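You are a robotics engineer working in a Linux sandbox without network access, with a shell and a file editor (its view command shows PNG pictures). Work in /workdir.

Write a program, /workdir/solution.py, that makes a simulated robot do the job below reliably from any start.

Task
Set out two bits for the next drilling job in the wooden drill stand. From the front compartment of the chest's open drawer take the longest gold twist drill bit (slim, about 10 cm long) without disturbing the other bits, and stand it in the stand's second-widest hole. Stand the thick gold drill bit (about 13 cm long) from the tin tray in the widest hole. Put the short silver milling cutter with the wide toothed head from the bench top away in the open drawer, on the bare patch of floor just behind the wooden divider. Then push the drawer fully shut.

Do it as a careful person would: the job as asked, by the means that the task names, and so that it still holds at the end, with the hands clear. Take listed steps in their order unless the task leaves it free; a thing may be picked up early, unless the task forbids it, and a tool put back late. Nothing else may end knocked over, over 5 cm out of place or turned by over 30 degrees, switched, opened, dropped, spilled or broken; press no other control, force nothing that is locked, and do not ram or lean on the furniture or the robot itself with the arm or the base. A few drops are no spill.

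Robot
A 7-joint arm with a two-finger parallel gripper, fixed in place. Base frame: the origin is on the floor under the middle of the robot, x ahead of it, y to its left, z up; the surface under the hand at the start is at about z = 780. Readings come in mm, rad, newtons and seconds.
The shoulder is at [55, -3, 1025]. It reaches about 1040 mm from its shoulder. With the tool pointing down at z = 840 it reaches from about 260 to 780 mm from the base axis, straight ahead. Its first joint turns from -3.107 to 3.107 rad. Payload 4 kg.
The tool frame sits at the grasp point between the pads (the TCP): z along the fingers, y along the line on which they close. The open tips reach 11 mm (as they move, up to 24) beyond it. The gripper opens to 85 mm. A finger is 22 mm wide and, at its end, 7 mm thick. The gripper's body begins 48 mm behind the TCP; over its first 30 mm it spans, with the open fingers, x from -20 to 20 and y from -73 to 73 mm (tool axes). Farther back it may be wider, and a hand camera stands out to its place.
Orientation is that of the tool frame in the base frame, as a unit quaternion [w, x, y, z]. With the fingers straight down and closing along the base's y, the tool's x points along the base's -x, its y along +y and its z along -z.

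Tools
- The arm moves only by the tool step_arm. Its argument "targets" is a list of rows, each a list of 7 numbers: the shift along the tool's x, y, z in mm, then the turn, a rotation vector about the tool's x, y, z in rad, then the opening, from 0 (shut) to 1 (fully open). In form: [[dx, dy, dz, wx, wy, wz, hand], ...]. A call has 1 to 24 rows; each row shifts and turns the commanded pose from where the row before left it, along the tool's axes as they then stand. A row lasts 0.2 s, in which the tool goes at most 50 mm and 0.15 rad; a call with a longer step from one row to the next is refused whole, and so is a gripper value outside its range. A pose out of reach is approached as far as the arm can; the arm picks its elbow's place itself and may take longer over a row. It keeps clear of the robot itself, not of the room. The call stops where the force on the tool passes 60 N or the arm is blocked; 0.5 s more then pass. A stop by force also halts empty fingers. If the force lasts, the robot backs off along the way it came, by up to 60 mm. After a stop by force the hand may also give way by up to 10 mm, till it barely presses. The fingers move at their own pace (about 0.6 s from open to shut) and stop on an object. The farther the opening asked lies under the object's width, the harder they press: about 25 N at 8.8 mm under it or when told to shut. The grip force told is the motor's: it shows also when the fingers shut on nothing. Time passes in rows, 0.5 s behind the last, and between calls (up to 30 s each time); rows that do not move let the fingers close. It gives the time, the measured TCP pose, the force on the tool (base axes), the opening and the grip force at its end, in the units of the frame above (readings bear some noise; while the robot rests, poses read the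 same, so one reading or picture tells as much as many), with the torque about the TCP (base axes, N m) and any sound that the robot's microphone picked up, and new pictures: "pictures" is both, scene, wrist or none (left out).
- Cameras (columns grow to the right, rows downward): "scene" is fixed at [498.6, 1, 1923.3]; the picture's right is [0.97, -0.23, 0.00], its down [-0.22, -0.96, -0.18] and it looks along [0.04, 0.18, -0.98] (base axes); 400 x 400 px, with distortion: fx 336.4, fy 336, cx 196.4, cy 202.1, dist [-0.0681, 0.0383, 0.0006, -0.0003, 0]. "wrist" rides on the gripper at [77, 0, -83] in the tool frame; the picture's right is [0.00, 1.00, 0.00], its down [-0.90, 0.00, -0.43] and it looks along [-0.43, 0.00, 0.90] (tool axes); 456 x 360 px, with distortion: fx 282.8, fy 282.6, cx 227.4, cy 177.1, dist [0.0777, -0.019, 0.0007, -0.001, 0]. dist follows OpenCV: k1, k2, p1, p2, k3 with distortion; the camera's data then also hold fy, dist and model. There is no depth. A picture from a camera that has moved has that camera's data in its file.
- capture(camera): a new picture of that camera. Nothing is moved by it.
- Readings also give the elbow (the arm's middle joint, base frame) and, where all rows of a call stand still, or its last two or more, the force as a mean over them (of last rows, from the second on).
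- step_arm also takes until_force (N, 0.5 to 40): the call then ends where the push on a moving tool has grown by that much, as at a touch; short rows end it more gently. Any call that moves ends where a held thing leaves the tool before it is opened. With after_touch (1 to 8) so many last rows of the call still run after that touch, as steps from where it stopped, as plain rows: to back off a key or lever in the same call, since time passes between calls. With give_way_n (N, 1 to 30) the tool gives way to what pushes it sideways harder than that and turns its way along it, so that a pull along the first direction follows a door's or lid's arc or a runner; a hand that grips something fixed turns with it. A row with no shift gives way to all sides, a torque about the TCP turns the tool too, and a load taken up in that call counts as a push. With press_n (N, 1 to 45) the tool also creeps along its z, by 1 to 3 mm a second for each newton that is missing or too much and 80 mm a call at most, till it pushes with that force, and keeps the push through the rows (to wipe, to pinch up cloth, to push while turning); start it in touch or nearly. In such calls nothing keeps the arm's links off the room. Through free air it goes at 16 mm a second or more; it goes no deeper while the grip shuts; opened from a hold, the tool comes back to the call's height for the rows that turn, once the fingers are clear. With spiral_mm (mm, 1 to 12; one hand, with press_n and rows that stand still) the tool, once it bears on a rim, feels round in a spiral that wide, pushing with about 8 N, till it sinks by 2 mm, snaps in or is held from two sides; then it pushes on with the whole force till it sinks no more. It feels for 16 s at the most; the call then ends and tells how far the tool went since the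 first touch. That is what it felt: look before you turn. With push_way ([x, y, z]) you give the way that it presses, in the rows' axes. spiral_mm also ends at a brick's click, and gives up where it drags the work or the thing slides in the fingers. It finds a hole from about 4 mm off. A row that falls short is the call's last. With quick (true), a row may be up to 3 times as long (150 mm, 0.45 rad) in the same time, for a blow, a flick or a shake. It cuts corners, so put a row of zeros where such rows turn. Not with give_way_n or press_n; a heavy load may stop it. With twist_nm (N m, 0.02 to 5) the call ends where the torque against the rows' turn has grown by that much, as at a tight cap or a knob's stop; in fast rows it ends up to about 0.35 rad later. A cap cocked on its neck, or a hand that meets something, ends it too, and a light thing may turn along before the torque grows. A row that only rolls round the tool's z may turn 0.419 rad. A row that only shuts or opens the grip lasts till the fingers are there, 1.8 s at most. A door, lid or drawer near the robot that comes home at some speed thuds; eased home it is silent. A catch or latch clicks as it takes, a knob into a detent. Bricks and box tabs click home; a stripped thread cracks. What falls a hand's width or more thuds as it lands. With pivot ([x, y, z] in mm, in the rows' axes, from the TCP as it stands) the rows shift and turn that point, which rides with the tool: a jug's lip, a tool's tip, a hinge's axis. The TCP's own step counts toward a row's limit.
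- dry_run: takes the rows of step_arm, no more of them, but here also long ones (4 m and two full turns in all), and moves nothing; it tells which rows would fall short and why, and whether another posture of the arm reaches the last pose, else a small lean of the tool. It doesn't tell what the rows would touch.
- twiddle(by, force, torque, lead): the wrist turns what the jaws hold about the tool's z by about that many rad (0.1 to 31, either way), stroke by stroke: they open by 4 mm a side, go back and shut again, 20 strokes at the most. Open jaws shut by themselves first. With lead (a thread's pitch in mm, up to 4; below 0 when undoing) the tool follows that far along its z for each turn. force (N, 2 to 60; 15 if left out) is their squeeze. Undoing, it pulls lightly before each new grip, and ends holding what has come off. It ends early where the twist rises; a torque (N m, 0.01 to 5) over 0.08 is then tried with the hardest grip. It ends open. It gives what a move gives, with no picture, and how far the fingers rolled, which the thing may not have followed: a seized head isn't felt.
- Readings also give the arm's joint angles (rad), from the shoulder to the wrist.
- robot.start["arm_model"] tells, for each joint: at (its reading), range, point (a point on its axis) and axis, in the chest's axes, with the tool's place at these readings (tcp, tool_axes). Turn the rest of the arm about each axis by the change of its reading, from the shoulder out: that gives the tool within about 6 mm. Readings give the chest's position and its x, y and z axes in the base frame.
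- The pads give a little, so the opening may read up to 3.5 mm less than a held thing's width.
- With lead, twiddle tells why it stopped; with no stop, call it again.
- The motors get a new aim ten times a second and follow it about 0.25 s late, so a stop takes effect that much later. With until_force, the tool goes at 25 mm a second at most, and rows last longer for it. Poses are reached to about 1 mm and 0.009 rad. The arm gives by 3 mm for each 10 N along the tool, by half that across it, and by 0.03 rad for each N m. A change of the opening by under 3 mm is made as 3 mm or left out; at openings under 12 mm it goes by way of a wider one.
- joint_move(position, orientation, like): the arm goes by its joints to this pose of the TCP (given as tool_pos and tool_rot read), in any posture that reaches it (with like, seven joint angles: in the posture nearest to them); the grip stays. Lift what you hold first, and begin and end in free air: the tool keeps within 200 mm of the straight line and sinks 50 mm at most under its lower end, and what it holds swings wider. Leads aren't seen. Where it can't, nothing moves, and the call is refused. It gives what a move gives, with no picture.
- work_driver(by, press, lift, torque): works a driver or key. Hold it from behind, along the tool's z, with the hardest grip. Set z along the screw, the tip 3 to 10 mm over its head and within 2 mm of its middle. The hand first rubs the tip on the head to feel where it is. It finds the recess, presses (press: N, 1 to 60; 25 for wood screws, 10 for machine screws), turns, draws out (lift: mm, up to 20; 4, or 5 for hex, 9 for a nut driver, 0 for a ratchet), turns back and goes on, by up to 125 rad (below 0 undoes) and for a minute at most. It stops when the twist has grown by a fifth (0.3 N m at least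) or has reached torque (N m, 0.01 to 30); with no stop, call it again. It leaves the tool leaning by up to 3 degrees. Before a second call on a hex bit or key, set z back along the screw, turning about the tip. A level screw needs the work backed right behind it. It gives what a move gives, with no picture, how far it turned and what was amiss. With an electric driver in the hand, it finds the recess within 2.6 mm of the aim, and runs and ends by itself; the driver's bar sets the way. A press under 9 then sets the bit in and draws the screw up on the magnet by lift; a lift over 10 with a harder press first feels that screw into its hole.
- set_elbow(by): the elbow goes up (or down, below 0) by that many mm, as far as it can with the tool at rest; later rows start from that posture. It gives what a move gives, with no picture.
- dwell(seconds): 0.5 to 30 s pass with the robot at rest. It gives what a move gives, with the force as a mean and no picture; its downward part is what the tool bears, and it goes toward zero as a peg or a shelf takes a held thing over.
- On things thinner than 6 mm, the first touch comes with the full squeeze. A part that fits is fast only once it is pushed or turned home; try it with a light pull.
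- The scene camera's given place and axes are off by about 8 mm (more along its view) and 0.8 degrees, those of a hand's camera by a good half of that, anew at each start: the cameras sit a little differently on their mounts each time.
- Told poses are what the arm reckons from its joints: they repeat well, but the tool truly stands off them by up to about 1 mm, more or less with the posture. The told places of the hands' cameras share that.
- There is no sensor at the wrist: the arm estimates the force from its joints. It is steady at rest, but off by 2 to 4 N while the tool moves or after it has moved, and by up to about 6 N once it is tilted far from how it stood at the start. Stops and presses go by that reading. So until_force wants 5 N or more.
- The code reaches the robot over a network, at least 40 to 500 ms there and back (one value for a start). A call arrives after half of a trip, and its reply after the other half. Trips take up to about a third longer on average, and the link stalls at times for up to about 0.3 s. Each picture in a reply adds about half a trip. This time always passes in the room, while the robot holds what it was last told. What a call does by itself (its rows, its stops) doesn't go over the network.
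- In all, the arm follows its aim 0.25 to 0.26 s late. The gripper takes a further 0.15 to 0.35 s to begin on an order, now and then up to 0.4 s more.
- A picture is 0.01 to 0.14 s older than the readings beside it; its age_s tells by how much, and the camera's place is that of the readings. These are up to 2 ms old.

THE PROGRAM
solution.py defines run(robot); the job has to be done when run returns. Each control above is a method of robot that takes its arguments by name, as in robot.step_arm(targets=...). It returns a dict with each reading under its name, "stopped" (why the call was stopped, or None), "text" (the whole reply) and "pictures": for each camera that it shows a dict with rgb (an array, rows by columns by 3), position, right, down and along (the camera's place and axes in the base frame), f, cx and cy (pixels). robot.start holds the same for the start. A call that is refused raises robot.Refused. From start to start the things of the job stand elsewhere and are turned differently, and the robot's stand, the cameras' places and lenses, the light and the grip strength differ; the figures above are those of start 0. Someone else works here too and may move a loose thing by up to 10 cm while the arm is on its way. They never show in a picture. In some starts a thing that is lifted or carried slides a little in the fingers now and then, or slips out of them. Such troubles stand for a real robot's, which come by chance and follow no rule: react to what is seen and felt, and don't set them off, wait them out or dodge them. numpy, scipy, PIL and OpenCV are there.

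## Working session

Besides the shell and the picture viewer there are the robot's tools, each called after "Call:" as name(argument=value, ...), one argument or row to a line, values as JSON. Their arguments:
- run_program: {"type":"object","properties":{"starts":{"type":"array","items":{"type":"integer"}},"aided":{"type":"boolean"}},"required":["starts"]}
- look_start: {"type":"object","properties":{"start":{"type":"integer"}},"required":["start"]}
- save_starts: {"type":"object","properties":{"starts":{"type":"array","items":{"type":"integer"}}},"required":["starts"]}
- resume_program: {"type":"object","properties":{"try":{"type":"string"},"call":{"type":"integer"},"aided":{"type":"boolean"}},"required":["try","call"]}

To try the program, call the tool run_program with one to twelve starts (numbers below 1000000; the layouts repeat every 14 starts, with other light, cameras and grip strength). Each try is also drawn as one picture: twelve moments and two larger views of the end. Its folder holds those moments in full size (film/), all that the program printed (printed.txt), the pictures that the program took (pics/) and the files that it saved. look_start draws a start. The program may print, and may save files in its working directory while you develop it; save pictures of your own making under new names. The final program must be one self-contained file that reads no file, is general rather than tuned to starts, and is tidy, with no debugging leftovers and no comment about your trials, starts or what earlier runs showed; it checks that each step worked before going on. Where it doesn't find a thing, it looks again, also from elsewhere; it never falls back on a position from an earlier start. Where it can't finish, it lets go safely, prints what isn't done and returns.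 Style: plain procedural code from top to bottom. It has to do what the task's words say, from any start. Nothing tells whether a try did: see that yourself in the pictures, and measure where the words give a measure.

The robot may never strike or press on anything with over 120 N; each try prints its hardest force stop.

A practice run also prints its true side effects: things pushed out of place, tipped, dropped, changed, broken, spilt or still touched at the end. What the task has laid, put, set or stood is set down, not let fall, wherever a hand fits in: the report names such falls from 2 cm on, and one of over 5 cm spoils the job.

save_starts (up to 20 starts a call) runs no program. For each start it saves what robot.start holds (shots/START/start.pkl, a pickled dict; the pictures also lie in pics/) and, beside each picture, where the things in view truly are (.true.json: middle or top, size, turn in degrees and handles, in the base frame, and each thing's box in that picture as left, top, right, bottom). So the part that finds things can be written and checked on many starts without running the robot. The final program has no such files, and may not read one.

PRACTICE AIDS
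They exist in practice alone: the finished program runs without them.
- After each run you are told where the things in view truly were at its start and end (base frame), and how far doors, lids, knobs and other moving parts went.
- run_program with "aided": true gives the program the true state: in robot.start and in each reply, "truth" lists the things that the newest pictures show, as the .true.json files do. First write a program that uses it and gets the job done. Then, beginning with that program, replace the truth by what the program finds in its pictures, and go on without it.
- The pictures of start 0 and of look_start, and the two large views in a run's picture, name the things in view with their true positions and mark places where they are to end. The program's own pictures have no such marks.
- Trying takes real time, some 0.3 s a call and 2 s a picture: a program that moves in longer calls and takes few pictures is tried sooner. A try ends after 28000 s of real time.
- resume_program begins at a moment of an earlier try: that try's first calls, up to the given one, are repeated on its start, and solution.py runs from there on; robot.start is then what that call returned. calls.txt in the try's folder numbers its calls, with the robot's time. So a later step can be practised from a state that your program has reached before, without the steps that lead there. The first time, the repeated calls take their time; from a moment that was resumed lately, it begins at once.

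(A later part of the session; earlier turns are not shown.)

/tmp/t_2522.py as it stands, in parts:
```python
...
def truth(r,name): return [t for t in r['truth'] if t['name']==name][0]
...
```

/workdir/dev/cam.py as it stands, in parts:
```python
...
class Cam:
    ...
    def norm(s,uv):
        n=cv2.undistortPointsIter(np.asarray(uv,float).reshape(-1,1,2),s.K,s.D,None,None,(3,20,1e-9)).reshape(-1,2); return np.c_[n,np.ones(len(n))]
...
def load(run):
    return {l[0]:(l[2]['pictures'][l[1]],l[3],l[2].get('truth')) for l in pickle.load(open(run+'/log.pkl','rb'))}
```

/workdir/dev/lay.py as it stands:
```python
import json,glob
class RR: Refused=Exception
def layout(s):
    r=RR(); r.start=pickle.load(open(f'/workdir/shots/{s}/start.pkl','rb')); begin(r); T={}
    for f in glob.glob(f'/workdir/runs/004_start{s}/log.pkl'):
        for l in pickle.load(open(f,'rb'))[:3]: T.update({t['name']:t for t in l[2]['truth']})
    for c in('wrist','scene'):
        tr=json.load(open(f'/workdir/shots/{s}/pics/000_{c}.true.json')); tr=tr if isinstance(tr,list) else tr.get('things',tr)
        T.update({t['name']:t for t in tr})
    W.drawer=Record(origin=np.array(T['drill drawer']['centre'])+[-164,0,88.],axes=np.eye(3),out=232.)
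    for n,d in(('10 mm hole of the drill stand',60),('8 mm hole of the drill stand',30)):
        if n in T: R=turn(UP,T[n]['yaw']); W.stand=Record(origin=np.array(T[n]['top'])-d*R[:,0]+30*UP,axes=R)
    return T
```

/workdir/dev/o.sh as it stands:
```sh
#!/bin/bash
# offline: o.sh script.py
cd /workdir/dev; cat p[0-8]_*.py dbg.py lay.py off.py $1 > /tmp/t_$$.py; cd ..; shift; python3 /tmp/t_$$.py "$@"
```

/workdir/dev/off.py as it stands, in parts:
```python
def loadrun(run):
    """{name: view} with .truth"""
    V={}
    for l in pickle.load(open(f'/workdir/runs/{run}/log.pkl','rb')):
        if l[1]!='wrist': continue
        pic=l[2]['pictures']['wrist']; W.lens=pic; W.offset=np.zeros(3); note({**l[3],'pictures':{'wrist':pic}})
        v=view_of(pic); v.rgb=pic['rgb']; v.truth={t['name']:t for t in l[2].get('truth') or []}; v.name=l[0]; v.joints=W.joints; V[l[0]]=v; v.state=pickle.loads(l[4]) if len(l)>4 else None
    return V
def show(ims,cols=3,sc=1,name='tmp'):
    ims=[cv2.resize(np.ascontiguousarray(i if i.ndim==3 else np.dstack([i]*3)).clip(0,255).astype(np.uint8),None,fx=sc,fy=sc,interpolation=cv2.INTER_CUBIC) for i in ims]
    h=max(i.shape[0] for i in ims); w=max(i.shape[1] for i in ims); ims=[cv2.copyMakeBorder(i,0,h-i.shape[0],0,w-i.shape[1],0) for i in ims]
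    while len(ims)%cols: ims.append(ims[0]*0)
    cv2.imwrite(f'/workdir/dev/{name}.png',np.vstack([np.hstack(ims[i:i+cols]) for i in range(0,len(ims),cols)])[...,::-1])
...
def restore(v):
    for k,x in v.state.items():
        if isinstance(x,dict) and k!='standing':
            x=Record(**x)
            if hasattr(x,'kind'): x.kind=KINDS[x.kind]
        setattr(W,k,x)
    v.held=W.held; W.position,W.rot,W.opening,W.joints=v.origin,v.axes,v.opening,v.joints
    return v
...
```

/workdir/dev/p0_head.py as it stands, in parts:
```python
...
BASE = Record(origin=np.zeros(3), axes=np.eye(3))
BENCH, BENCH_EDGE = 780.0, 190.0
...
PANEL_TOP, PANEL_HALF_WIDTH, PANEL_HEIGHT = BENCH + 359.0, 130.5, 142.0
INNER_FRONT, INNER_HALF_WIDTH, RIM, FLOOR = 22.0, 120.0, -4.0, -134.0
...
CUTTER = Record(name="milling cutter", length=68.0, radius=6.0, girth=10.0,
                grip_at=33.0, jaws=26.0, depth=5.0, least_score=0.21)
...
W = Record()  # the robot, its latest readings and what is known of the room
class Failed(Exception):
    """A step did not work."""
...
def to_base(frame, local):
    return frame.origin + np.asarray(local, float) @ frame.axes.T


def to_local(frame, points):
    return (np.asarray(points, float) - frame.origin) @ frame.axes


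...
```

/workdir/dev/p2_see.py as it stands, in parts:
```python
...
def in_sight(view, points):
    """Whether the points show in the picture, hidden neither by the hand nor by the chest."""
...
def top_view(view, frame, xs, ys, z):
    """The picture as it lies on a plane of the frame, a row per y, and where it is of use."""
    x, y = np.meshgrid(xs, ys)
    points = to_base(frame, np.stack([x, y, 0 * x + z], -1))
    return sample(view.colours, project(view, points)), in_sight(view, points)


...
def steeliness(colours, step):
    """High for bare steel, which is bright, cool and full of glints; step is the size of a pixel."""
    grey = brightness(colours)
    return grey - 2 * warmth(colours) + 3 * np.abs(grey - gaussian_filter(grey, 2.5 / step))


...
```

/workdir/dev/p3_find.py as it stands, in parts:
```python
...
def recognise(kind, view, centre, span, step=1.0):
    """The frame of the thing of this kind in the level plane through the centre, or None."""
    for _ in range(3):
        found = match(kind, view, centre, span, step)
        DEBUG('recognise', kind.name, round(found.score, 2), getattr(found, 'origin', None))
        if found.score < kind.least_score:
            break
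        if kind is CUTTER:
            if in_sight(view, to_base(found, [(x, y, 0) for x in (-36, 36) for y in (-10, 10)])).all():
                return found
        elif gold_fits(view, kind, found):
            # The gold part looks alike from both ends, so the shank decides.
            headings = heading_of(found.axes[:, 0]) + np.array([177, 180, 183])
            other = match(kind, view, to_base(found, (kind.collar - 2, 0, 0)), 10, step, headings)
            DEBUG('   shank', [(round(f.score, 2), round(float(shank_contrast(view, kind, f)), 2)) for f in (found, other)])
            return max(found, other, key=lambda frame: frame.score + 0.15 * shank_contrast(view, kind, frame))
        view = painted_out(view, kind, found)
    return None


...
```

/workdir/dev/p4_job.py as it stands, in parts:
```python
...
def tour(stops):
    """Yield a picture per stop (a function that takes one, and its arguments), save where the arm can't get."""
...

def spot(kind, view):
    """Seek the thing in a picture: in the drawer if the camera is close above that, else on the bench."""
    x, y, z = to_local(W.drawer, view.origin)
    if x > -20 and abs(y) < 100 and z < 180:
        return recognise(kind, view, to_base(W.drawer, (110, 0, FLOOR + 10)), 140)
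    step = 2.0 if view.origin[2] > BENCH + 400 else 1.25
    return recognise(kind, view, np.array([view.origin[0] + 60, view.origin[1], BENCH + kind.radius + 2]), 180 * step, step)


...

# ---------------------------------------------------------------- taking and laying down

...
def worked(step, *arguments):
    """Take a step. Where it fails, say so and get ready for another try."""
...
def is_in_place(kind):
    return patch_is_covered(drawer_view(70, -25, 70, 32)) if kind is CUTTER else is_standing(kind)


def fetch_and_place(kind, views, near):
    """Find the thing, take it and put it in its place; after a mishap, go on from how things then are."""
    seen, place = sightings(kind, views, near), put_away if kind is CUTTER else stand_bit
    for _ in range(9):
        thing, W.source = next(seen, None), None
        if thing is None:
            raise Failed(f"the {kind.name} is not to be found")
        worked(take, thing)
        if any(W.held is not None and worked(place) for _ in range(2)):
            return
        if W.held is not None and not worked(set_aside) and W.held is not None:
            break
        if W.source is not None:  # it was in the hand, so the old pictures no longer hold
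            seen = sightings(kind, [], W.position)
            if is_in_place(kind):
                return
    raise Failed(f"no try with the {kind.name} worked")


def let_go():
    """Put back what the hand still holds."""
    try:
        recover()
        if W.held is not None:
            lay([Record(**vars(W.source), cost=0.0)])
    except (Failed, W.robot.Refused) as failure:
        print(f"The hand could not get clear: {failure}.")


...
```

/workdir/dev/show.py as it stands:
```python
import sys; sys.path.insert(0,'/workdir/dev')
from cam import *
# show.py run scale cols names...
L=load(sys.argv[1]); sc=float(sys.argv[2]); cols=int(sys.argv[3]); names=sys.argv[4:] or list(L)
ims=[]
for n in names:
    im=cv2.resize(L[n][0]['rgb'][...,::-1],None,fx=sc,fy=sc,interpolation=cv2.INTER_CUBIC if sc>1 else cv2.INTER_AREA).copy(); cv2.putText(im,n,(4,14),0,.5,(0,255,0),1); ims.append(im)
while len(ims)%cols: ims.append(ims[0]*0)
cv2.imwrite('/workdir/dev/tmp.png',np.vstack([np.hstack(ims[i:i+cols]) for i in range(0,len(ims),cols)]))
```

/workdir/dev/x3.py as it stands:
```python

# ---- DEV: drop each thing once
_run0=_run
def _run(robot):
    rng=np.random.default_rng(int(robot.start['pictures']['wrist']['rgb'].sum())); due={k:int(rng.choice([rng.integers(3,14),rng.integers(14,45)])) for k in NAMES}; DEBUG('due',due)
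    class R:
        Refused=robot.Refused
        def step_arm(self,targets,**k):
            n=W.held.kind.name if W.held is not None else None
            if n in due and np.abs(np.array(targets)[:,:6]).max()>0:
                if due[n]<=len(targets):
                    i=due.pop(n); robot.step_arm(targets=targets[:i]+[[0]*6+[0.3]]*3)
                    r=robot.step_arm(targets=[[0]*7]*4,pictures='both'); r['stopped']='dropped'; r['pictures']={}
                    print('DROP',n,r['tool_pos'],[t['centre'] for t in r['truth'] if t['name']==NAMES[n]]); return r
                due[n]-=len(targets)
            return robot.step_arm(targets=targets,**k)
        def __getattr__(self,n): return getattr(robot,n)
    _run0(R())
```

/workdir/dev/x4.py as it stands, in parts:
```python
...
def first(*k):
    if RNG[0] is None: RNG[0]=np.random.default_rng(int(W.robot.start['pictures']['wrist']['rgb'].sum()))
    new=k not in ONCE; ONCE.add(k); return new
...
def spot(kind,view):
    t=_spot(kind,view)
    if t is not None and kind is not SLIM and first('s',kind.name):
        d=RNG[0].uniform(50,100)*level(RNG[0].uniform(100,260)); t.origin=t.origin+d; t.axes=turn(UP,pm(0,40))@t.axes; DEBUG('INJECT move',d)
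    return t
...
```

Call:
run_program(
  starts=[0,3,1,7,12],
  aided=true,
)

```text
start 0: the program ran to its end; ended at 355 s after 167 calls; force stops 0; side effects: none; picture: runs/034_start0/film.png
truly, at the start (base frame, mm): 6.8 mm twist drill bit middle [556.0, 261.0, 1015.0], turned -42.0 degrees; 8 mm hole of the drill stand top [402.0, 415.0, 790.0], turned -77.0 degrees; used 10 mm twist drill bit middle [584.0, -112.0, 789.0], turned -84.0 degrees; 10 mm hole of the drill stand top [408.0, 385.0, 790.0], turned -77.0 degrees; T-slot mill middle [337.0, 145.0, 788.0], turned -55.0 degrees; drill drawer back compartment top [672.0, 172.0, 1005.0], turned -90.0 degrees; drill drawer middle [639.0, 200.0, 1051.0], slid to 232.0 (shut 0.0, open 285.0); thread tap middle [556.0, 96.0, 1010.0], turned -4.0 degrees; spotting drill middle [548.0, 126.0, 1009.0], turned 4.0 degrees; end mill middle [562.0, 115.0, 1007.0], turned 8.0 degrees; spotting drill middle [567.0, 137.0, 1009.0], turned -1.0 degrees; stub drill bit middle [560.0, 162.0, 1013.0], turned 7.0 degrees; thread tap middle [593.0, 105.0, 1007.0], turned 9.0 degrees; transfer punch middle [571.0, 151.0, 1006.0], turned -171.0 degrees; thread tap middle [592.0, 115.0, 1007.0], turned 9.0 degrees; centre drill middle [599.0, 100.0, 1007.0], turned 5.0 degrees
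truly, at the end (base frame, mm): drill drawer middle [871.0, 200.0, 1051.0], slid to 0.0 (shut 0.0, open 285.0); hand tool drawer middle [871.0, 200.0, 1198.0], slid to 0.0 (shut 0.0, open 285.0); ear defenders middle [900.0, 200.0, 1346.0], turned -75.0 degrees; odds and ends drawer middle [869.0, 200.0, 874.0], slid to 0.0 (shut 0.0, open 285.0); centre punch middle [600.0, 70.0, 785.0], turned -22.0 degrees; left eye shield middle [754.0, -173.0, 995.0], turned to -0.0 degrees (shut 0.0, open 95.0); digital caliper middle [620.0, 495.0, 784.0], turned -90.0 degrees
truly, parts that move: drill drawer slides from 0 (shut) to 285 (open) mm: 232 at the start, -0 to 232 on the way, 0 at the end; left eye shield turns from 0 (shut) to 95 (open) degrees: -0 at the start, -0 to -0 on the way, -0 at the end; left tool rest slides from 0 (shut) to 14 (open) mm: 0 at the start, 0 to 0 on the way, 0 at the end; left tool rest knob turns from 0 (shut) to 90 (open) degrees: 0 at the start, 0 to 0 on the way, 0 at the end; parts scale tare button slides from 0 (shut) to 2 (open) mm: -0 at the start, -0 to -0 on the way, -0 at the end; caliper slider slides from 0 (shut) to 140 (open) mm: 0 at the start, 0 to 0 on the way, 0 at the end; hand tool drawer slides from 0 (shut) to 285 (open) mm: 0 at the start, 0 to 0 on the way, 0 at the end; odds and ends drawer slides from 0 (shut) to 285 (open) mm: 0 at the start, 0 to 0 on the way, 0 at the end
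A try failed because the milling cutter is not where it seemed to be.
Done.

start 3: the program ran to its end; ended at 340 s after 152 calls; force stops 0; side effects: none; picture: runs/034_start3/film.png
truly, at the start (base frame, mm): 6.8 mm twist drill bit middle [556.0, 311.0, 1015.0], turned -42.0 degrees; 8 mm hole of the drill stand top [380.0, 470.0, 790.0], turned -90.0 degrees; used 10 mm twist drill bit middle [584.0, -62.0, 789.0], turned -84.0 degrees; 10 mm hole of the drill stand top [380.0, 440.0, 790.0], turned -90.0 degrees; T-slot mill middle [395.0, 179.0, 788.0], turned 60.0 degrees; drill drawer back compartment top [672.0, 222.0, 1005.0], turned -90.0 degrees; drill drawer middle [639.0, 250.0, 1051.0], slid to 232.0 (shut 0.0, open 285.0); 9 mm twist drill bit middle [573.0, 339.0, 1015.0], turned -22.0 degrees; 3.5 mm twist drill bit middle [566.0, 315.0, 1007.0], turned 10.0 degrees; 5.5 mm twist drill bit middle [568.0, 334.0, 1008.0], turned 9.0 degrees; 3.5 mm twist drill bit middle [566.0, 361.0, 1007.0], turned 1.0 degrees; 5 mm twist drill bit middle [567.0, 357.0, 1007.0], turned 1.0 degrees; 3.5 mm twist drill bit middle [566.0, 300.0, 1007.0], turned 11.0 degrees; 5.5 mm twist drill bit middle [570.0, 328.0, 1008.0], turned 9.0 degrees; 5.5 mm twist drill bit middle [569.0, 350.0, 1008.0], turned 4.0 degrees; 4.5 mm twist drill bit middle [568.0, 366.0, 1007.0], turned 1.0 degrees
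truly, at the end (base frame, mm): drill drawer middle [871.0, 250.0, 1051.0], slid to 0.0 (shut 0.0, open 285.0); hand tool drawer middle [871.0, 250.0, 1198.0], slid to 0.0 (shut 0.0, open 285.0); ear defenders middle [900.0, 250.0, 1346.0], turned -75.0 degrees; odds and ends drawer middle [869.0, 250.0, 874.0], slid to 0.0 (shut 0.0, open 285.0); centre punch middle [600.0, 120.0, 785.0], turned -22.0 degrees; left eye shield middle [754.0, -123.0, 995.0], turned to -0.0 degrees (shut 0.0, open 95.0); digital caliper middle [620.0, 545.0, 784.0], turned -90.0 degrees
truly, parts that move: drill drawer slides from 0 (shut) to 285 (open) mm: 232 at the start, -0 to 232 on the way, 0 at the end; left eye shield turns from 0 (shut) to 95 (open) degrees: -0 at the start, -0 to -0 on the way, -0 at the end; left tool rest slides from 0 (shut) to 14 (open) mm: 0 at the start, 0 to 0 on the way, 0 at the end; left tool rest knob turns from 0 (shut) to 90 (open) degrees: 0 at the start, 0 to 0 on the way, 0 at the end; parts scale tare button slides from 0 (shut) to 2 (open) mm: -0 at the start, -0 to -0 on the way, -0 at the end; caliper slider slides from 0 (shut) to 140 (open) mm: 0 at the start, 0 to 0 on the way, 0 at the end; hand tool drawer slides from 0 (shut) to 285 (open) mm: 0 at the start, 0 to 0 on the way, 0 at the end; odds and ends drawer slides from 0 (shut) to 285 (open) mm: 0 at the start, 0 to 0 on the way, 0 at the end
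A try failed because the thick gold bit is not where it seemed to be.
A try failed because the milling cutter is not where it seemed to be.
Done.

start 1: the program ran to its end; ended at 482 s after 223 calls; force stops 0; side effects: none; picture: runs/034_start1/film.png
truly, at the start (base frame, mm): 6.8 mm twist drill bit middle [556.0, 311.0, 1015.0], turned -42.0 degrees; 8 mm hole of the drill stand top [380.0, 525.0, 790.0], turned 53.0 degrees; used 10 mm twist drill bit middle [584.0, -62.0, 789.0], turned -84.0 degrees; 10 mm hole of the drill stand top [398.0, 549.0, 790.0], turned 53.0 degrees; T-slot mill middle [371.0, 196.0, 788.0], turned 75.0 degrees; drill drawer back compartment top [672.0, 222.0, 1005.0], turned -90.0 degrees; drill drawer middle [639.0, 250.0, 1051.0], slid to 232.0 (shut 0.0, open 285.0); steel dowel pin middle [543.0, 134.0, 1008.0], turned -3.0 degrees; centre finder middle [547.0, 141.0, 1007.0], turned -7.0 degrees; spotting drill middle [548.0, 176.0, 1009.0], turned 4.0 degrees; thread tap middle [556.0, 146.0, 1010.0], turned -4.0 degrees; end mill middle [562.0, 165.0, 1007.0], turned 8.0 degrees; stub drill bit middle [560.0, 212.0, 1013.0], turned 7.0 degrees; spotting drill middle [567.0, 187.0, 1009.0], turned -1.0 degrees; 3.5 mm twist drill bit middle [545.0, 241.0, 1007.0], turned 27.0 degrees; 3 mm twist drill bit middle [544.0, 245.0, 1009.0], turned 11.0 degrees
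truly, at the end (base frame, mm): 6.8 mm twist drill bit middle [376.0, 524.0, 837.0], turned 144.0 degrees; 8 mm hole of the drill stand top [378.0, 523.0, 790.0], turned 54.0 degrees; used 10 mm twist drill bit middle [396.0, 547.0, 856.0], turned 59.0 degrees; 10 mm hole of the drill stand top [396.0, 547.0, 790.0], turned 54.0 degrees; drill drawer middle [871.0, 250.0, 1051.0], slid to 0.0 (shut 0.0, open 285.0); hand tool drawer middle [871.0, 250.0, 1198.0], slid to 0.0 (shut 0.0, open 285.0); ear defenders middle [900.0, 250.0, 1346.0], turned -75.0 degrees; odds and ends drawer middle [869.0, 250.0, 874.0], slid to 0.0 (shut 0.0, open 285.0); centre punch middle [600.0, 120.0, 785.0], turned -22.0 degrees; left eye shield middle [754.0, -123.0, 995.0], turned to -0.0 degrees (shut 0.0, open 95.0); digital caliper middle [620.0, 545.0, 784.0], turned -90.0 degrees
truly, parts that move: drill drawer slides from 0 (shut) to 285 (open) mm: 232 at the start, -0 to 232 on the way, 0 at the end; caliper slider slides from 0 (shut) to 140 (open) mm: 0 at the start, 0 to 0 on the way, 0 at the end; left eye shield turns from 0 (shut) to 95 (open) degrees: -0 at the start, -0 to -0 on the way, -0 at the end; left tool rest slides from 0 (shut) to 14 (open) mm: 0 at the start, 0 to 0 on the way, 0 at the end; left tool rest knob turns from 0 (shut) to 90 (open) degrees: 0 at the start, 0 to 0 on the way, 0 at the end; parts scale tare button slides from 0 (shut) to 2 (open) mm: -0 at the start, -0 to -0 on the way, -0 at the end; hand tool drawer slides from 0 (shut) to 285 (open) mm: 0 at the start, 0 to 0 on the way, 0 at the end; odds and ends drawer slides from 0 (shut) to 285 (open) mm: 0 at the start, 0 to 0 on the way, 0 at the end
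A try failed because the bit has shifted in the fingers.
A try failed because the bit has shifted in the fingers.
A try failed because the milling cutter is not where it seemed to be.
Done.

start 7: the program ran to its end; ended at 401 s after 191 calls; force stops 0; side effects: none; picture: runs/034_start7/film.png
truly, at the start (base frame, mm): 8 mm hole of the drill stand top [368.0, 350.0, 790.0], turned -90.0 degrees; used 10 mm twist drill bit middle [584.0, -162.0, 789.0], turned -84.0 degrees; 10 mm hole of the drill stand top [368.0, 320.0, 790.0], turned -90.0 degrees; T-slot mill middle [309.0, 73.0, 788.0], turned 85.0 degrees; drill drawer back compartment top [672.0, 122.0, 1005.0], turned -90.0 degrees; drill drawer middle [639.0, 150.0, 1051.0], slid to 232.0 (shut 0.0, open 285.0); stub drill bit middle [560.0, 112.0, 1013.0], turned 7.0 degrees; spotting drill middle [567.0, 87.0, 1009.0], turned -1.0 degrees; thread tap middle [592.0, 65.0, 1007.0], turned 9.0 degrees; centre drill middle [586.0, 96.0, 1008.0], turned 2.0 degrees; countersink middle [598.0, 37.0, 1008.0], turned -1.0 degrees; centre drill middle [599.0, 50.0, 1007.0], turned 5.0 degrees; corner rounding mill middle [568.0, 159.0, 1012.0], turned 11.0 degrees; countersink middle [600.0, 75.0, 1007.0], turned 7.0 degrees; wooden cap middle [618.0, 62.0, 1017.0], turned 34.0 degrees; end mill middle [580.0, 175.0, 1010.0], turned 10.0 degrees
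truly, at the end (base frame, mm): 6.8 mm twist drill bit middle [368.0, 350.0, 837.0], turned -63.0 degrees; 8 mm hole of the drill stand top [367.0, 351.0, 790.0], turned -91.0 degrees; used 10 mm twist drill bit middle [366.0, 321.0, 856.0], turned -88.0 degrees; 10 mm hole of the drill stand top [366.0, 321.0, 790.0], turned -91.0 degrees; T-slot mill middle [309.0, 73.0, 788.0], turned 85.0 degrees; drill drawer back compartment top [672.0, 122.0, 1005.0], turned -90.0 degrees; drill drawer middle [639.0, 150.0, 1051.0], slid to 232.0 (shut 0.0, open 285.0); 5 mm twist drill bit middle [368.0, 411.0, 833.0], turned -145.0 degrees; 4 mm twist drill bit middle [368.0, 441.0, 827.0], turned -88.0 degrees; drill stand middle [367.0, 381.0, 800.0], turned -91.0 degrees; corner rounding mill middle [568.0, 159.0, 1012.0], turned 11.0 degrees; end mill middle [580.0, 175.0, 1010.0], turned 10.0 degrees; stub drill bit middle [560.0, 112.0, 1013.0], turned 7.0 degrees; spotting drill middle [567.0, 87.0, 1009.0], turned -1.0 degrees; centre drill middle [586.0, 96.0, 1008.0], turned 2.0 degrees; wooden tube middle [618.0, 128.0, 1016.0], turned 33.0 degrees
truly, parts that move: drill drawer slides from 0 (shut) to 285 (open) mm: 232 at the start, 232 to 232 on the way, 232 at the end; parts scale tare button slides from 0 (shut) to 2 (open) mm: -0 at the start, -0 to -0 on the way, -0 at the end; caliper slider slides from 0 (shut) to 140 (open) mm: 0 at the start, 0 to 0 on the way, 0 at the end; left eye shield turns from 0 (shut) to 95 (open) degrees: -0 at the start, -0 to -0 on the way, -0 at the end; left tool rest slides from 0 (shut) to 14 (open) mm: 0 at the start, 0 to 0 on the way, 0 at the end; left tool rest knob turns from 0 (shut) to 90 (open) degrees: 0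 at the start, 0 to 0 on the way, 0 at the end
A try failed because the bit does not find its hole.
A try failed because the milling cutter is not where it seemed to be.
Stopped because the milling cutter is not to be found. Not done: put the cutter away, shut the drawer.

start 12: the program ran to its end; ended at 320 s after 139 calls; force stops 0; side effects: none; picture: runs/034_start12/film.png
truly, at the start (base frame, mm): 6.8 mm twist drill bit middle [606.0, 211.0, 1015.0], turned -42.0 degrees; 8 mm hole of the drill stand top [451.0, 445.0, 790.0], turned 80.0 degrees; used 10 mm twist drill bit middle [634.0, -162.0, 789.0], turned -84.0 degrees; 10 mm hole of the drill stand top [456.0, 475.0, 790.0], turned 80.0 degrees; T-slot mill middle [478.0, 109.0, 788.0], turned 158.0 degrees; drill drawer back compartment top [722.0, 122.0, 1005.0], turned -90.0 degrees; drill drawer middle [689.0, 150.0, 1051.0], slid to 232.0 (shut 0.0, open 285.0); steel dowel pin middle [593.0, 34.0, 1008.0], turned -3.0 degrees; centre finder middle [597.0, 41.0, 1007.0], turned -7.0 degrees; thread tap middle [606.0, 46.0, 1010.0], turned -4.0 degrees; spotting drill middle [598.0, 76.0, 1009.0], turned 4.0 degrees; end mill middle [612.0, 65.0, 1007.0], turned 8.0 degrees; thread tap middle [646.0, 33.0, 1007.0], turned -1.0 degrees; countersink middle [648.0, 37.0, 1008.0], turned -1.0 degrees; thread tap middle [644.0, 42.0, 1007.0], turned -2.0 degrees; spotting drill middle [617.0, 87.0, 1009.0], turned -1.0 degrees
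truly, at the end (base frame, mm): 8 mm hole of the drill stand top [448.0, 447.0, 790.0], turned 82.0 degrees; used 10 mm twist drill bit middle [453.0, 476.0, 856.0], turned 78.0 degrees; drill drawer middle [921.0, 150.0, 1051.0], slid to 0.0 (shut 0.0, open 285.0); hand tool drawer middle [921.0, 150.0, 1198.0], slid to 0.0 (shut 0.0, open 285.0); ear defenders middle [950.0, 150.0, 1346.0], turned -75.0 degrees; odds and ends drawer middle [919.0, 150.0, 874.0], slid to 0.0 (shut 0.0, open 285.0); centre punch middle [650.0, 20.0, 785.0], turned -22.0 degrees; left eye shield middle [804.0, -223.0, 995.0], turned to -0.0 degrees (shut 0.0, open 95.0); digital caliper middle [670.0, 445.0, 784.0], turned -90.0 degrees
truly, parts that move: drill drawer slides from 0 (shut) to 285 (open) mm: 232 at the start, -0 to 232 on the way, 0 at the end; parts scale tare button slides from 0 (shut) to 2 (open) mm: -0 at the start, -0 to -0 on the way, -0 at the end; caliper slider slides from 0 (shut) to 140 (open) mm: 0 at the start, 0 to 0 on the way, 0 at the end; left eye shield turns from 0 (shut) to 95 (open) degrees: -0 at the start, -0 to -0 on the way, -0 at the end; left tool rest slides from 0 (shut) to 14 (open) mm: 0 at the start, 0 to 0 on the way, 0 at the end; left tool rest knob turns from 0 (shut) to 90 (open) degrees: 0 at the start, 0 to 0 on the way, 0 at the end; hand tool drawer slides from 0 (shut) to 285 (open) mm: 0 at the start, 0 to 0 on the way, 0 at the end; odds and ends drawer slides from 0 (shut) to 285 (open) mm: 0 at the start, 0 to 0 on the way, 0 at the end
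Done.
```

```bash
cd /workdir; for s in 7 0 3 1; do echo == $s; grep "recognise mill\|INJECT move\|cutter" runs/034_start$s/debug.txt | cut -c1-110 | sed 's/  */ /g' | tail -16; done; python3 - <<'E'
import pickle
print([l[0] for l in pickle.load(open('/workdir/runs/034_start7/log.pkl','rb'))][-14:])
E
```

```text
== 7
 320 recognise milling cutter 0.18 [307.61 71.95 788. ]
 326 recognise milling cutter 0.04 [505.49 580.75 788. ]
 333 recognise milling cutter 0.54 [307.63 77.41 788. ]
 333 INJECT move [-29.15 55.96 0. ]
 341 recognise milling cutter 0.11 [311.09 70.61 788. ]
A try failed because the milling cutter is not where it seemed to be.
 348 recognise milling cutter 0.17 [ 498.75 -350.15 788. ]
 359 recognise milling cutter 0.13 [484.65 686.71 788. ]
 363 recognise milling cutter 0.05 [474.53 639.72 788. ]
 369 recognise milling cutter 0.08 [310.55 100.07 788. ]
 376 recognise milling cutter 0.11 [ 498.19 -355.36 788. ]
 387 recognise milling cutter 0.06 [481.24 685.92 788. ]
 394 recognise milling cutter 0.56 [306.79 74.2 788. ]
 394 recognise milling cutter 0.16 [307.97 72.88 788. ]
 401 recognise milling cutter 0.04 [504.37 582.89 788. ]
Stopped because the milling cutter is not to be found. Not done: put the cutter away, shut the drawer.
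== 0
 213 recognise milling cutter 0.69 [339.48 144.12 788. ]
 213 INJECT move [-95.12 -27.06 0. ]
 219 recognise milling cutter 0.04 [341.07 149.74 788. ]
A try failed because the milling cutter is not where it seemed to be.
 225 recognise milling cutter 0.01 [282.48 469.18 788. ]
 233 recognise milling cutter 0.61 [337.07 147.86 788. ]
 233 recognise milling cutter 0.08 [ 494.11 -273.63 788. ]
 238 recognise milling cutter 0.16 [ 506.46 -302.96 788. ]
 250 recognise milling cutter 0.09 [489.16 734.75 788. ]
 255 recognise milling cutter 0.06 [489.95 713.7 788. ]
 262 recognise milling cutter 0.08 [539.84 -91.87 788. ]
 270 recognise milling cutter 0.37 [339.23 144.87 788. ]
 270 recognise milling cutter 0.13 [ 137.79 -175.26 788. ]
 281 recognise milling cutter 0.47 [339.9 139.53 788. ]
 290 recognise milling cutter 0.61 [337.77 144.16 788. ]
 294 INJECT grip milling cutter -7.69 -3.33
== 3
 101 INJECT move [-50.33 86.2 0. ]
 204 recognise milling cutter 0.52 [394.18 180.51 788. ]
 204 INJECT move [-12.46 -68.97 0. ]
 213 recognise milling cutter 0.56 [397.74 185.78 788. ]
 213 recognise milling cutter 0.19 [396.36 185.49 788. ]
A try failed because the milling cutter is not where it seemed to be.
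 222 recognise milling cutter 0.0 [216.27 485.33 788. ]
 230 recognise milling cutter 0.61 [395.23 185.93 788. ]
 230 recognise milling cutter 0.09 [ 487.88 -218.64 788. ]
 234 recognise milling cutter 0.14 [ 503.24 -247.4 788. ]
 246 recognise milling cutter 0.08 [485.56 788.91 788. ]
 250 recognise milling cutter 0.06 [484.95 766.98 788. ]
 256 recognise milling cutter 0.04 [568.75 -2.87 788. ]
 262 recognise milling cutter 0.47 [396.53 185.1 788. ]
 271 recognise milling cutter 0.51 [396.82 183.72 788. ]
 276 INJECT grip milling cutter -5.1 4.78
== 1
 109 INJECT move [-77.46 -13.93 0. ]
 343 recognise milling cutter 0.6 [370.52 195.39 788. ]
 343 INJECT move [-25.56 -95.35 0. ]
 352 recognise milling cutter 0.08 [372.72 191.96 788. ]
A try failed because the milling cutter is not where it seemed to be.
 359 recognise milling cutter 0.21 [366.09 197.23 788. ]
 359 recognise milling cutter 0.11 [503.53 0.59 788. ]
 367 recognise milling cutter 0.03 [433.01 549.19 788. ]
 377 recognise milling cutter 0.15 [ 504.17 -249.93 788. ]
 389 recognise milling cutter 0.15 [483.48 785.37 788. ]
 396 recognise milling cutter 0.13 [474.44 739.91 788. ]
 402 recognise milling cutter 0.06 [395.5 191.77 788. ]
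 409 recognise milling cutter 0.53 [368.45 195.1 788. ]
 416 recognise milling cutter 0.51 [370.12 193.62 788. ]
 421 INJECT grip milling cutter 5.91 -7.43
['30_hover', '31_stand_bit', '32_low_view', '33_low_view', '34_low_view', '35_come_over', '36_low_view', '37_low_view', '38_low_view', '39_bench_view', '40_bench_view', '41_bench_view', '42_low_view', '43_low_view']
```

```bash
cd /workdir; python3 dev/show.py runs/034_start7 0.8 3 32_low_view 34_low_view 35_come_over 42_low_view 39_bench_view 36_low_view
```

```text
(no output)
```

View /workdir/dev/tmp.png

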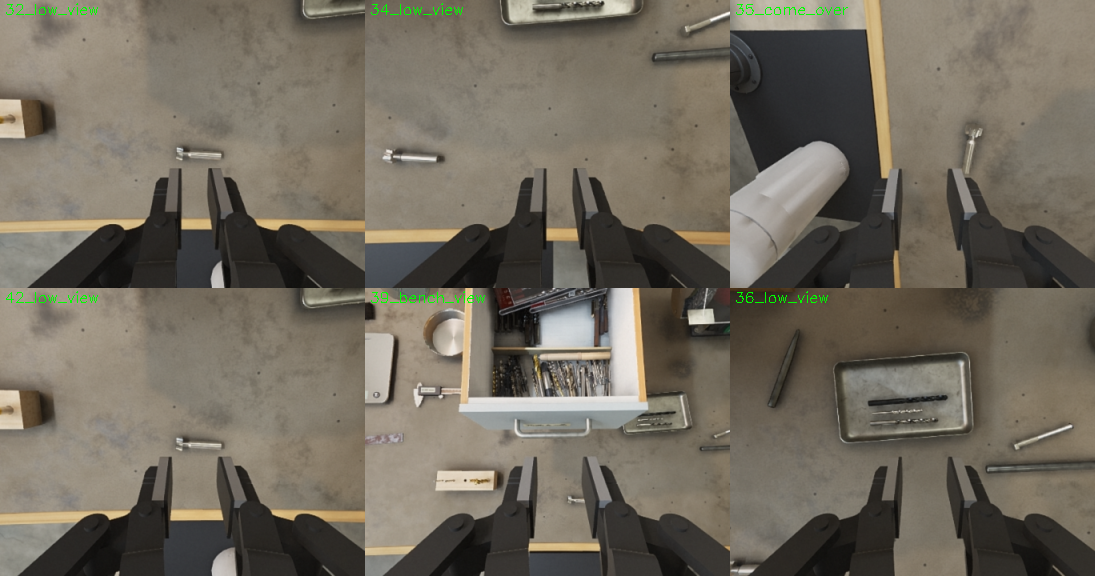

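```bash
cd /workdir; cat > dev/t.py <<'E'
ims=[]
for run,names in (('034_start7',['32_low_view','35_come_over','42_low_view']),('034_start0',None),('034_start1',None),('034_start3',None)):
    V=loadrun(run)
    names=names or [[n for n in V if 'come_over' in n and V[n].state['standing'].get(0)][0]]
    for n in names:
        v=restore(V[n]); c=np.array([t for u in V.values() for k,t in u.truth.items() if k=='T-slot mill'][0]['centre'],float)
        g=np.arange(-70,70.,1.0); col,us=top_view(v,Record(origin=c,axes=BASE.axes),g,g,0.)
        f=steeliness(col,1.0); f=np.where(us,f-np.median(f[us]),0)
        im=(np.exp(col)-12).clip(0,255); im[~us]=im[~us]*.6+[80,0,0]; ims+= [im,128+f*100]
show(ims,6,1.4)
E
dev/o.sh t.py
```

```text
(no output)
```

View /workdir/dev/tmp.png

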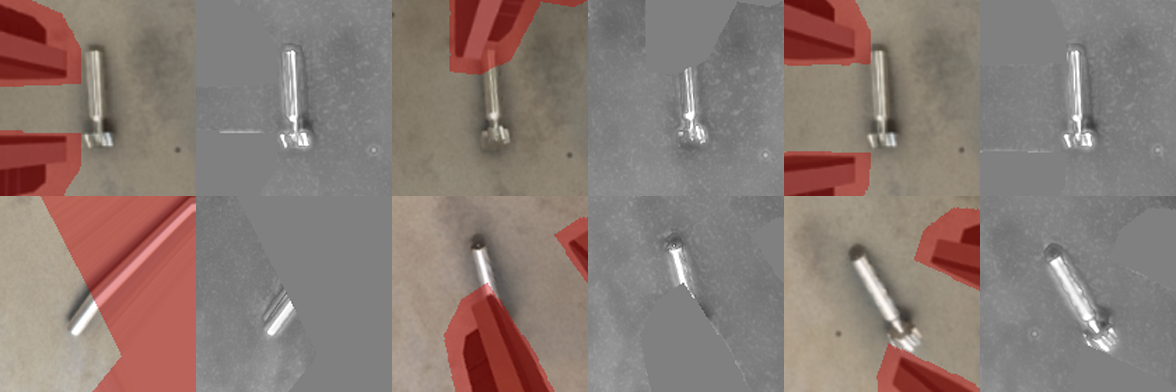

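```bash
cd /workdir; python3 - <<'E'
p='dev/p3_find.py'; s=open(p).read()
s=s.replace("if in_sight(view, to_base(found, [(x, y, 0) for x in (-36, 36) for y in (-10, 10)])).all():","if in_sight(view, to_base(found, [(x, 0, 0) for x in (-30, 0, 30)])).all():")
open(p,'w').write(s)
p='dev/p4_job.py'; s=open(p).read()
old=s[s.index("def spot(kind, view):"):s.index("# ---------------------------------------------------------------- taking and laying")]
new='''def over_drawer(point):
    x, y, _ = to_local(W.drawer, point)
    return x > -20 and abs(y) < PANEL_HALF_WIDTH


def spot(kind, view):
    """Seek the thing in a picture: in the drawer if the camera is close above that, else on the bench."""
    if over_drawer(view.origin) and view.origin[2] < PANEL_TOP + 180:
        return recognise(kind, view, to_base(W.drawer, (110, 0, FLOOR + 10)), 140)
    step = 2.0 if view.origin[2] > BENCH + 400 else 1.25
    return recognise(kind, view, np.array([view.origin[0] + 60, view.origin[1], BENCH + kind.radius + 2]), 180 * step, step)


def fresh_views(kind, near):
    """New pictures of the bench and of the drawer's inside, those of the nearest places first."""
    grid = [(-70, y, 0) for y in (-280, -60, 180, 400)] + [(-160, y, 0) for y in (-170, 60, 290)] + [(90, y, 0) for y in (-320, 0, 320)]
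    places = sorted([near, *to_base(W.drawer, grid)], key=lambda place: np.linalg.norm((place - near)[:2]))
    close = [(drawer_view, 65, 0, 60, 28) if over_drawer(place) else (low_view, max(place[0], BENCH_EDGE + 120), place[1])
             for place in places if kind is not CUTTER or not over_drawer(place)]
    return tour(close + [(bench_view, W.drawer.origin[1] + y) for y in (0, -300, 300)])


def seek(kind, views, near, misses):
    """Find the thing in the pictures at hand, or else in new ones; not where it has twice been missed."""
    for view in itertools.chain(views, fresh_views(kind, near)):
        thing = spot(kind, view)
        if thing is not None and sum(np.linalg.norm(thing.origin - miss) < 20 for miss in misses) < 2:
            return thing
    raise Failed(f"the {kind.name} is not to be found")


'''
s=s.replace(old,new)
old=s[s.index("def fetch_and_place("):s.index("def let_go():")]
new='''def fetch_and_place(kind, views, near):
    """Find the thing, take it and put it in its place; after a mishap, go on from how things then are."""
    place, misses = put_away if kind is CUTTER else stand_bit, []
    for _ in range(9):
        thing, views, W.source = seek(kind, views, near, misses), [], None
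        worked(take, thing)
        if W.source is None:
            near = thing.origin
            misses.append(near)
            continue
        if any(W.held is not None and worked(place) for _ in range(2)):
            return
        if W.held is not None and not worked(set_aside) and W.held is not None:
            break
        near = W.position
        if is_in_place(kind):
            return
    raise Failed(f"no try with the {kind.name} worked")


'''
s=s.replace(old,new)
open(p,'w').write(s)
E
sed -i 's/    if t is not None and kind is not SLIM/    if t is not None and kind is not SLIM/' dev/x4.py
grep -n "sightings" dev/*.py | grep -v "^dev/t"
dev/build.sh p0_head.py p1_arm.py p2_see.py p3_find.py p4_job.py dbg.py x3.py
```

```text
1626 ../solution.py
```

```bash
cd /workdir; python3 - <<'E'
p='dev/p4_job.py'; s=open(p).read()
old=s[s.index("    grid = [(-70, y, 0)"):s.index("    return tour(close + [")]
new='''    rows = {-160: (-170, 60, 290), -70: (-280, -60, 180, 400), 90: (-320, -80, 80, 320)}
    places = [near, *to_base(W.drawer, [(x, y, 0) for x in rows for y in rows[x]])]
    close = []
    for place in sorted(places, key=lambda place: np.linalg.norm((place - near)[:2])):
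        if not over_drawer(place):
            close.append((low_view, max(place[0], BENCH_EDGE + 120), place[1]))
        elif kind is not CUTTER:
            close.append((drawer_view, 65, 0.4 * to_local(W.drawer, place)[1], 60, 28))
'''
s=s.replace(old,new)
open(p,'w').write(s)
E
dev/build.sh p0_head.py p1_arm.py p2_see.py p3_find.py p4_job.py dbg.py x3.py
```

```text
1630 ../solution.py
```

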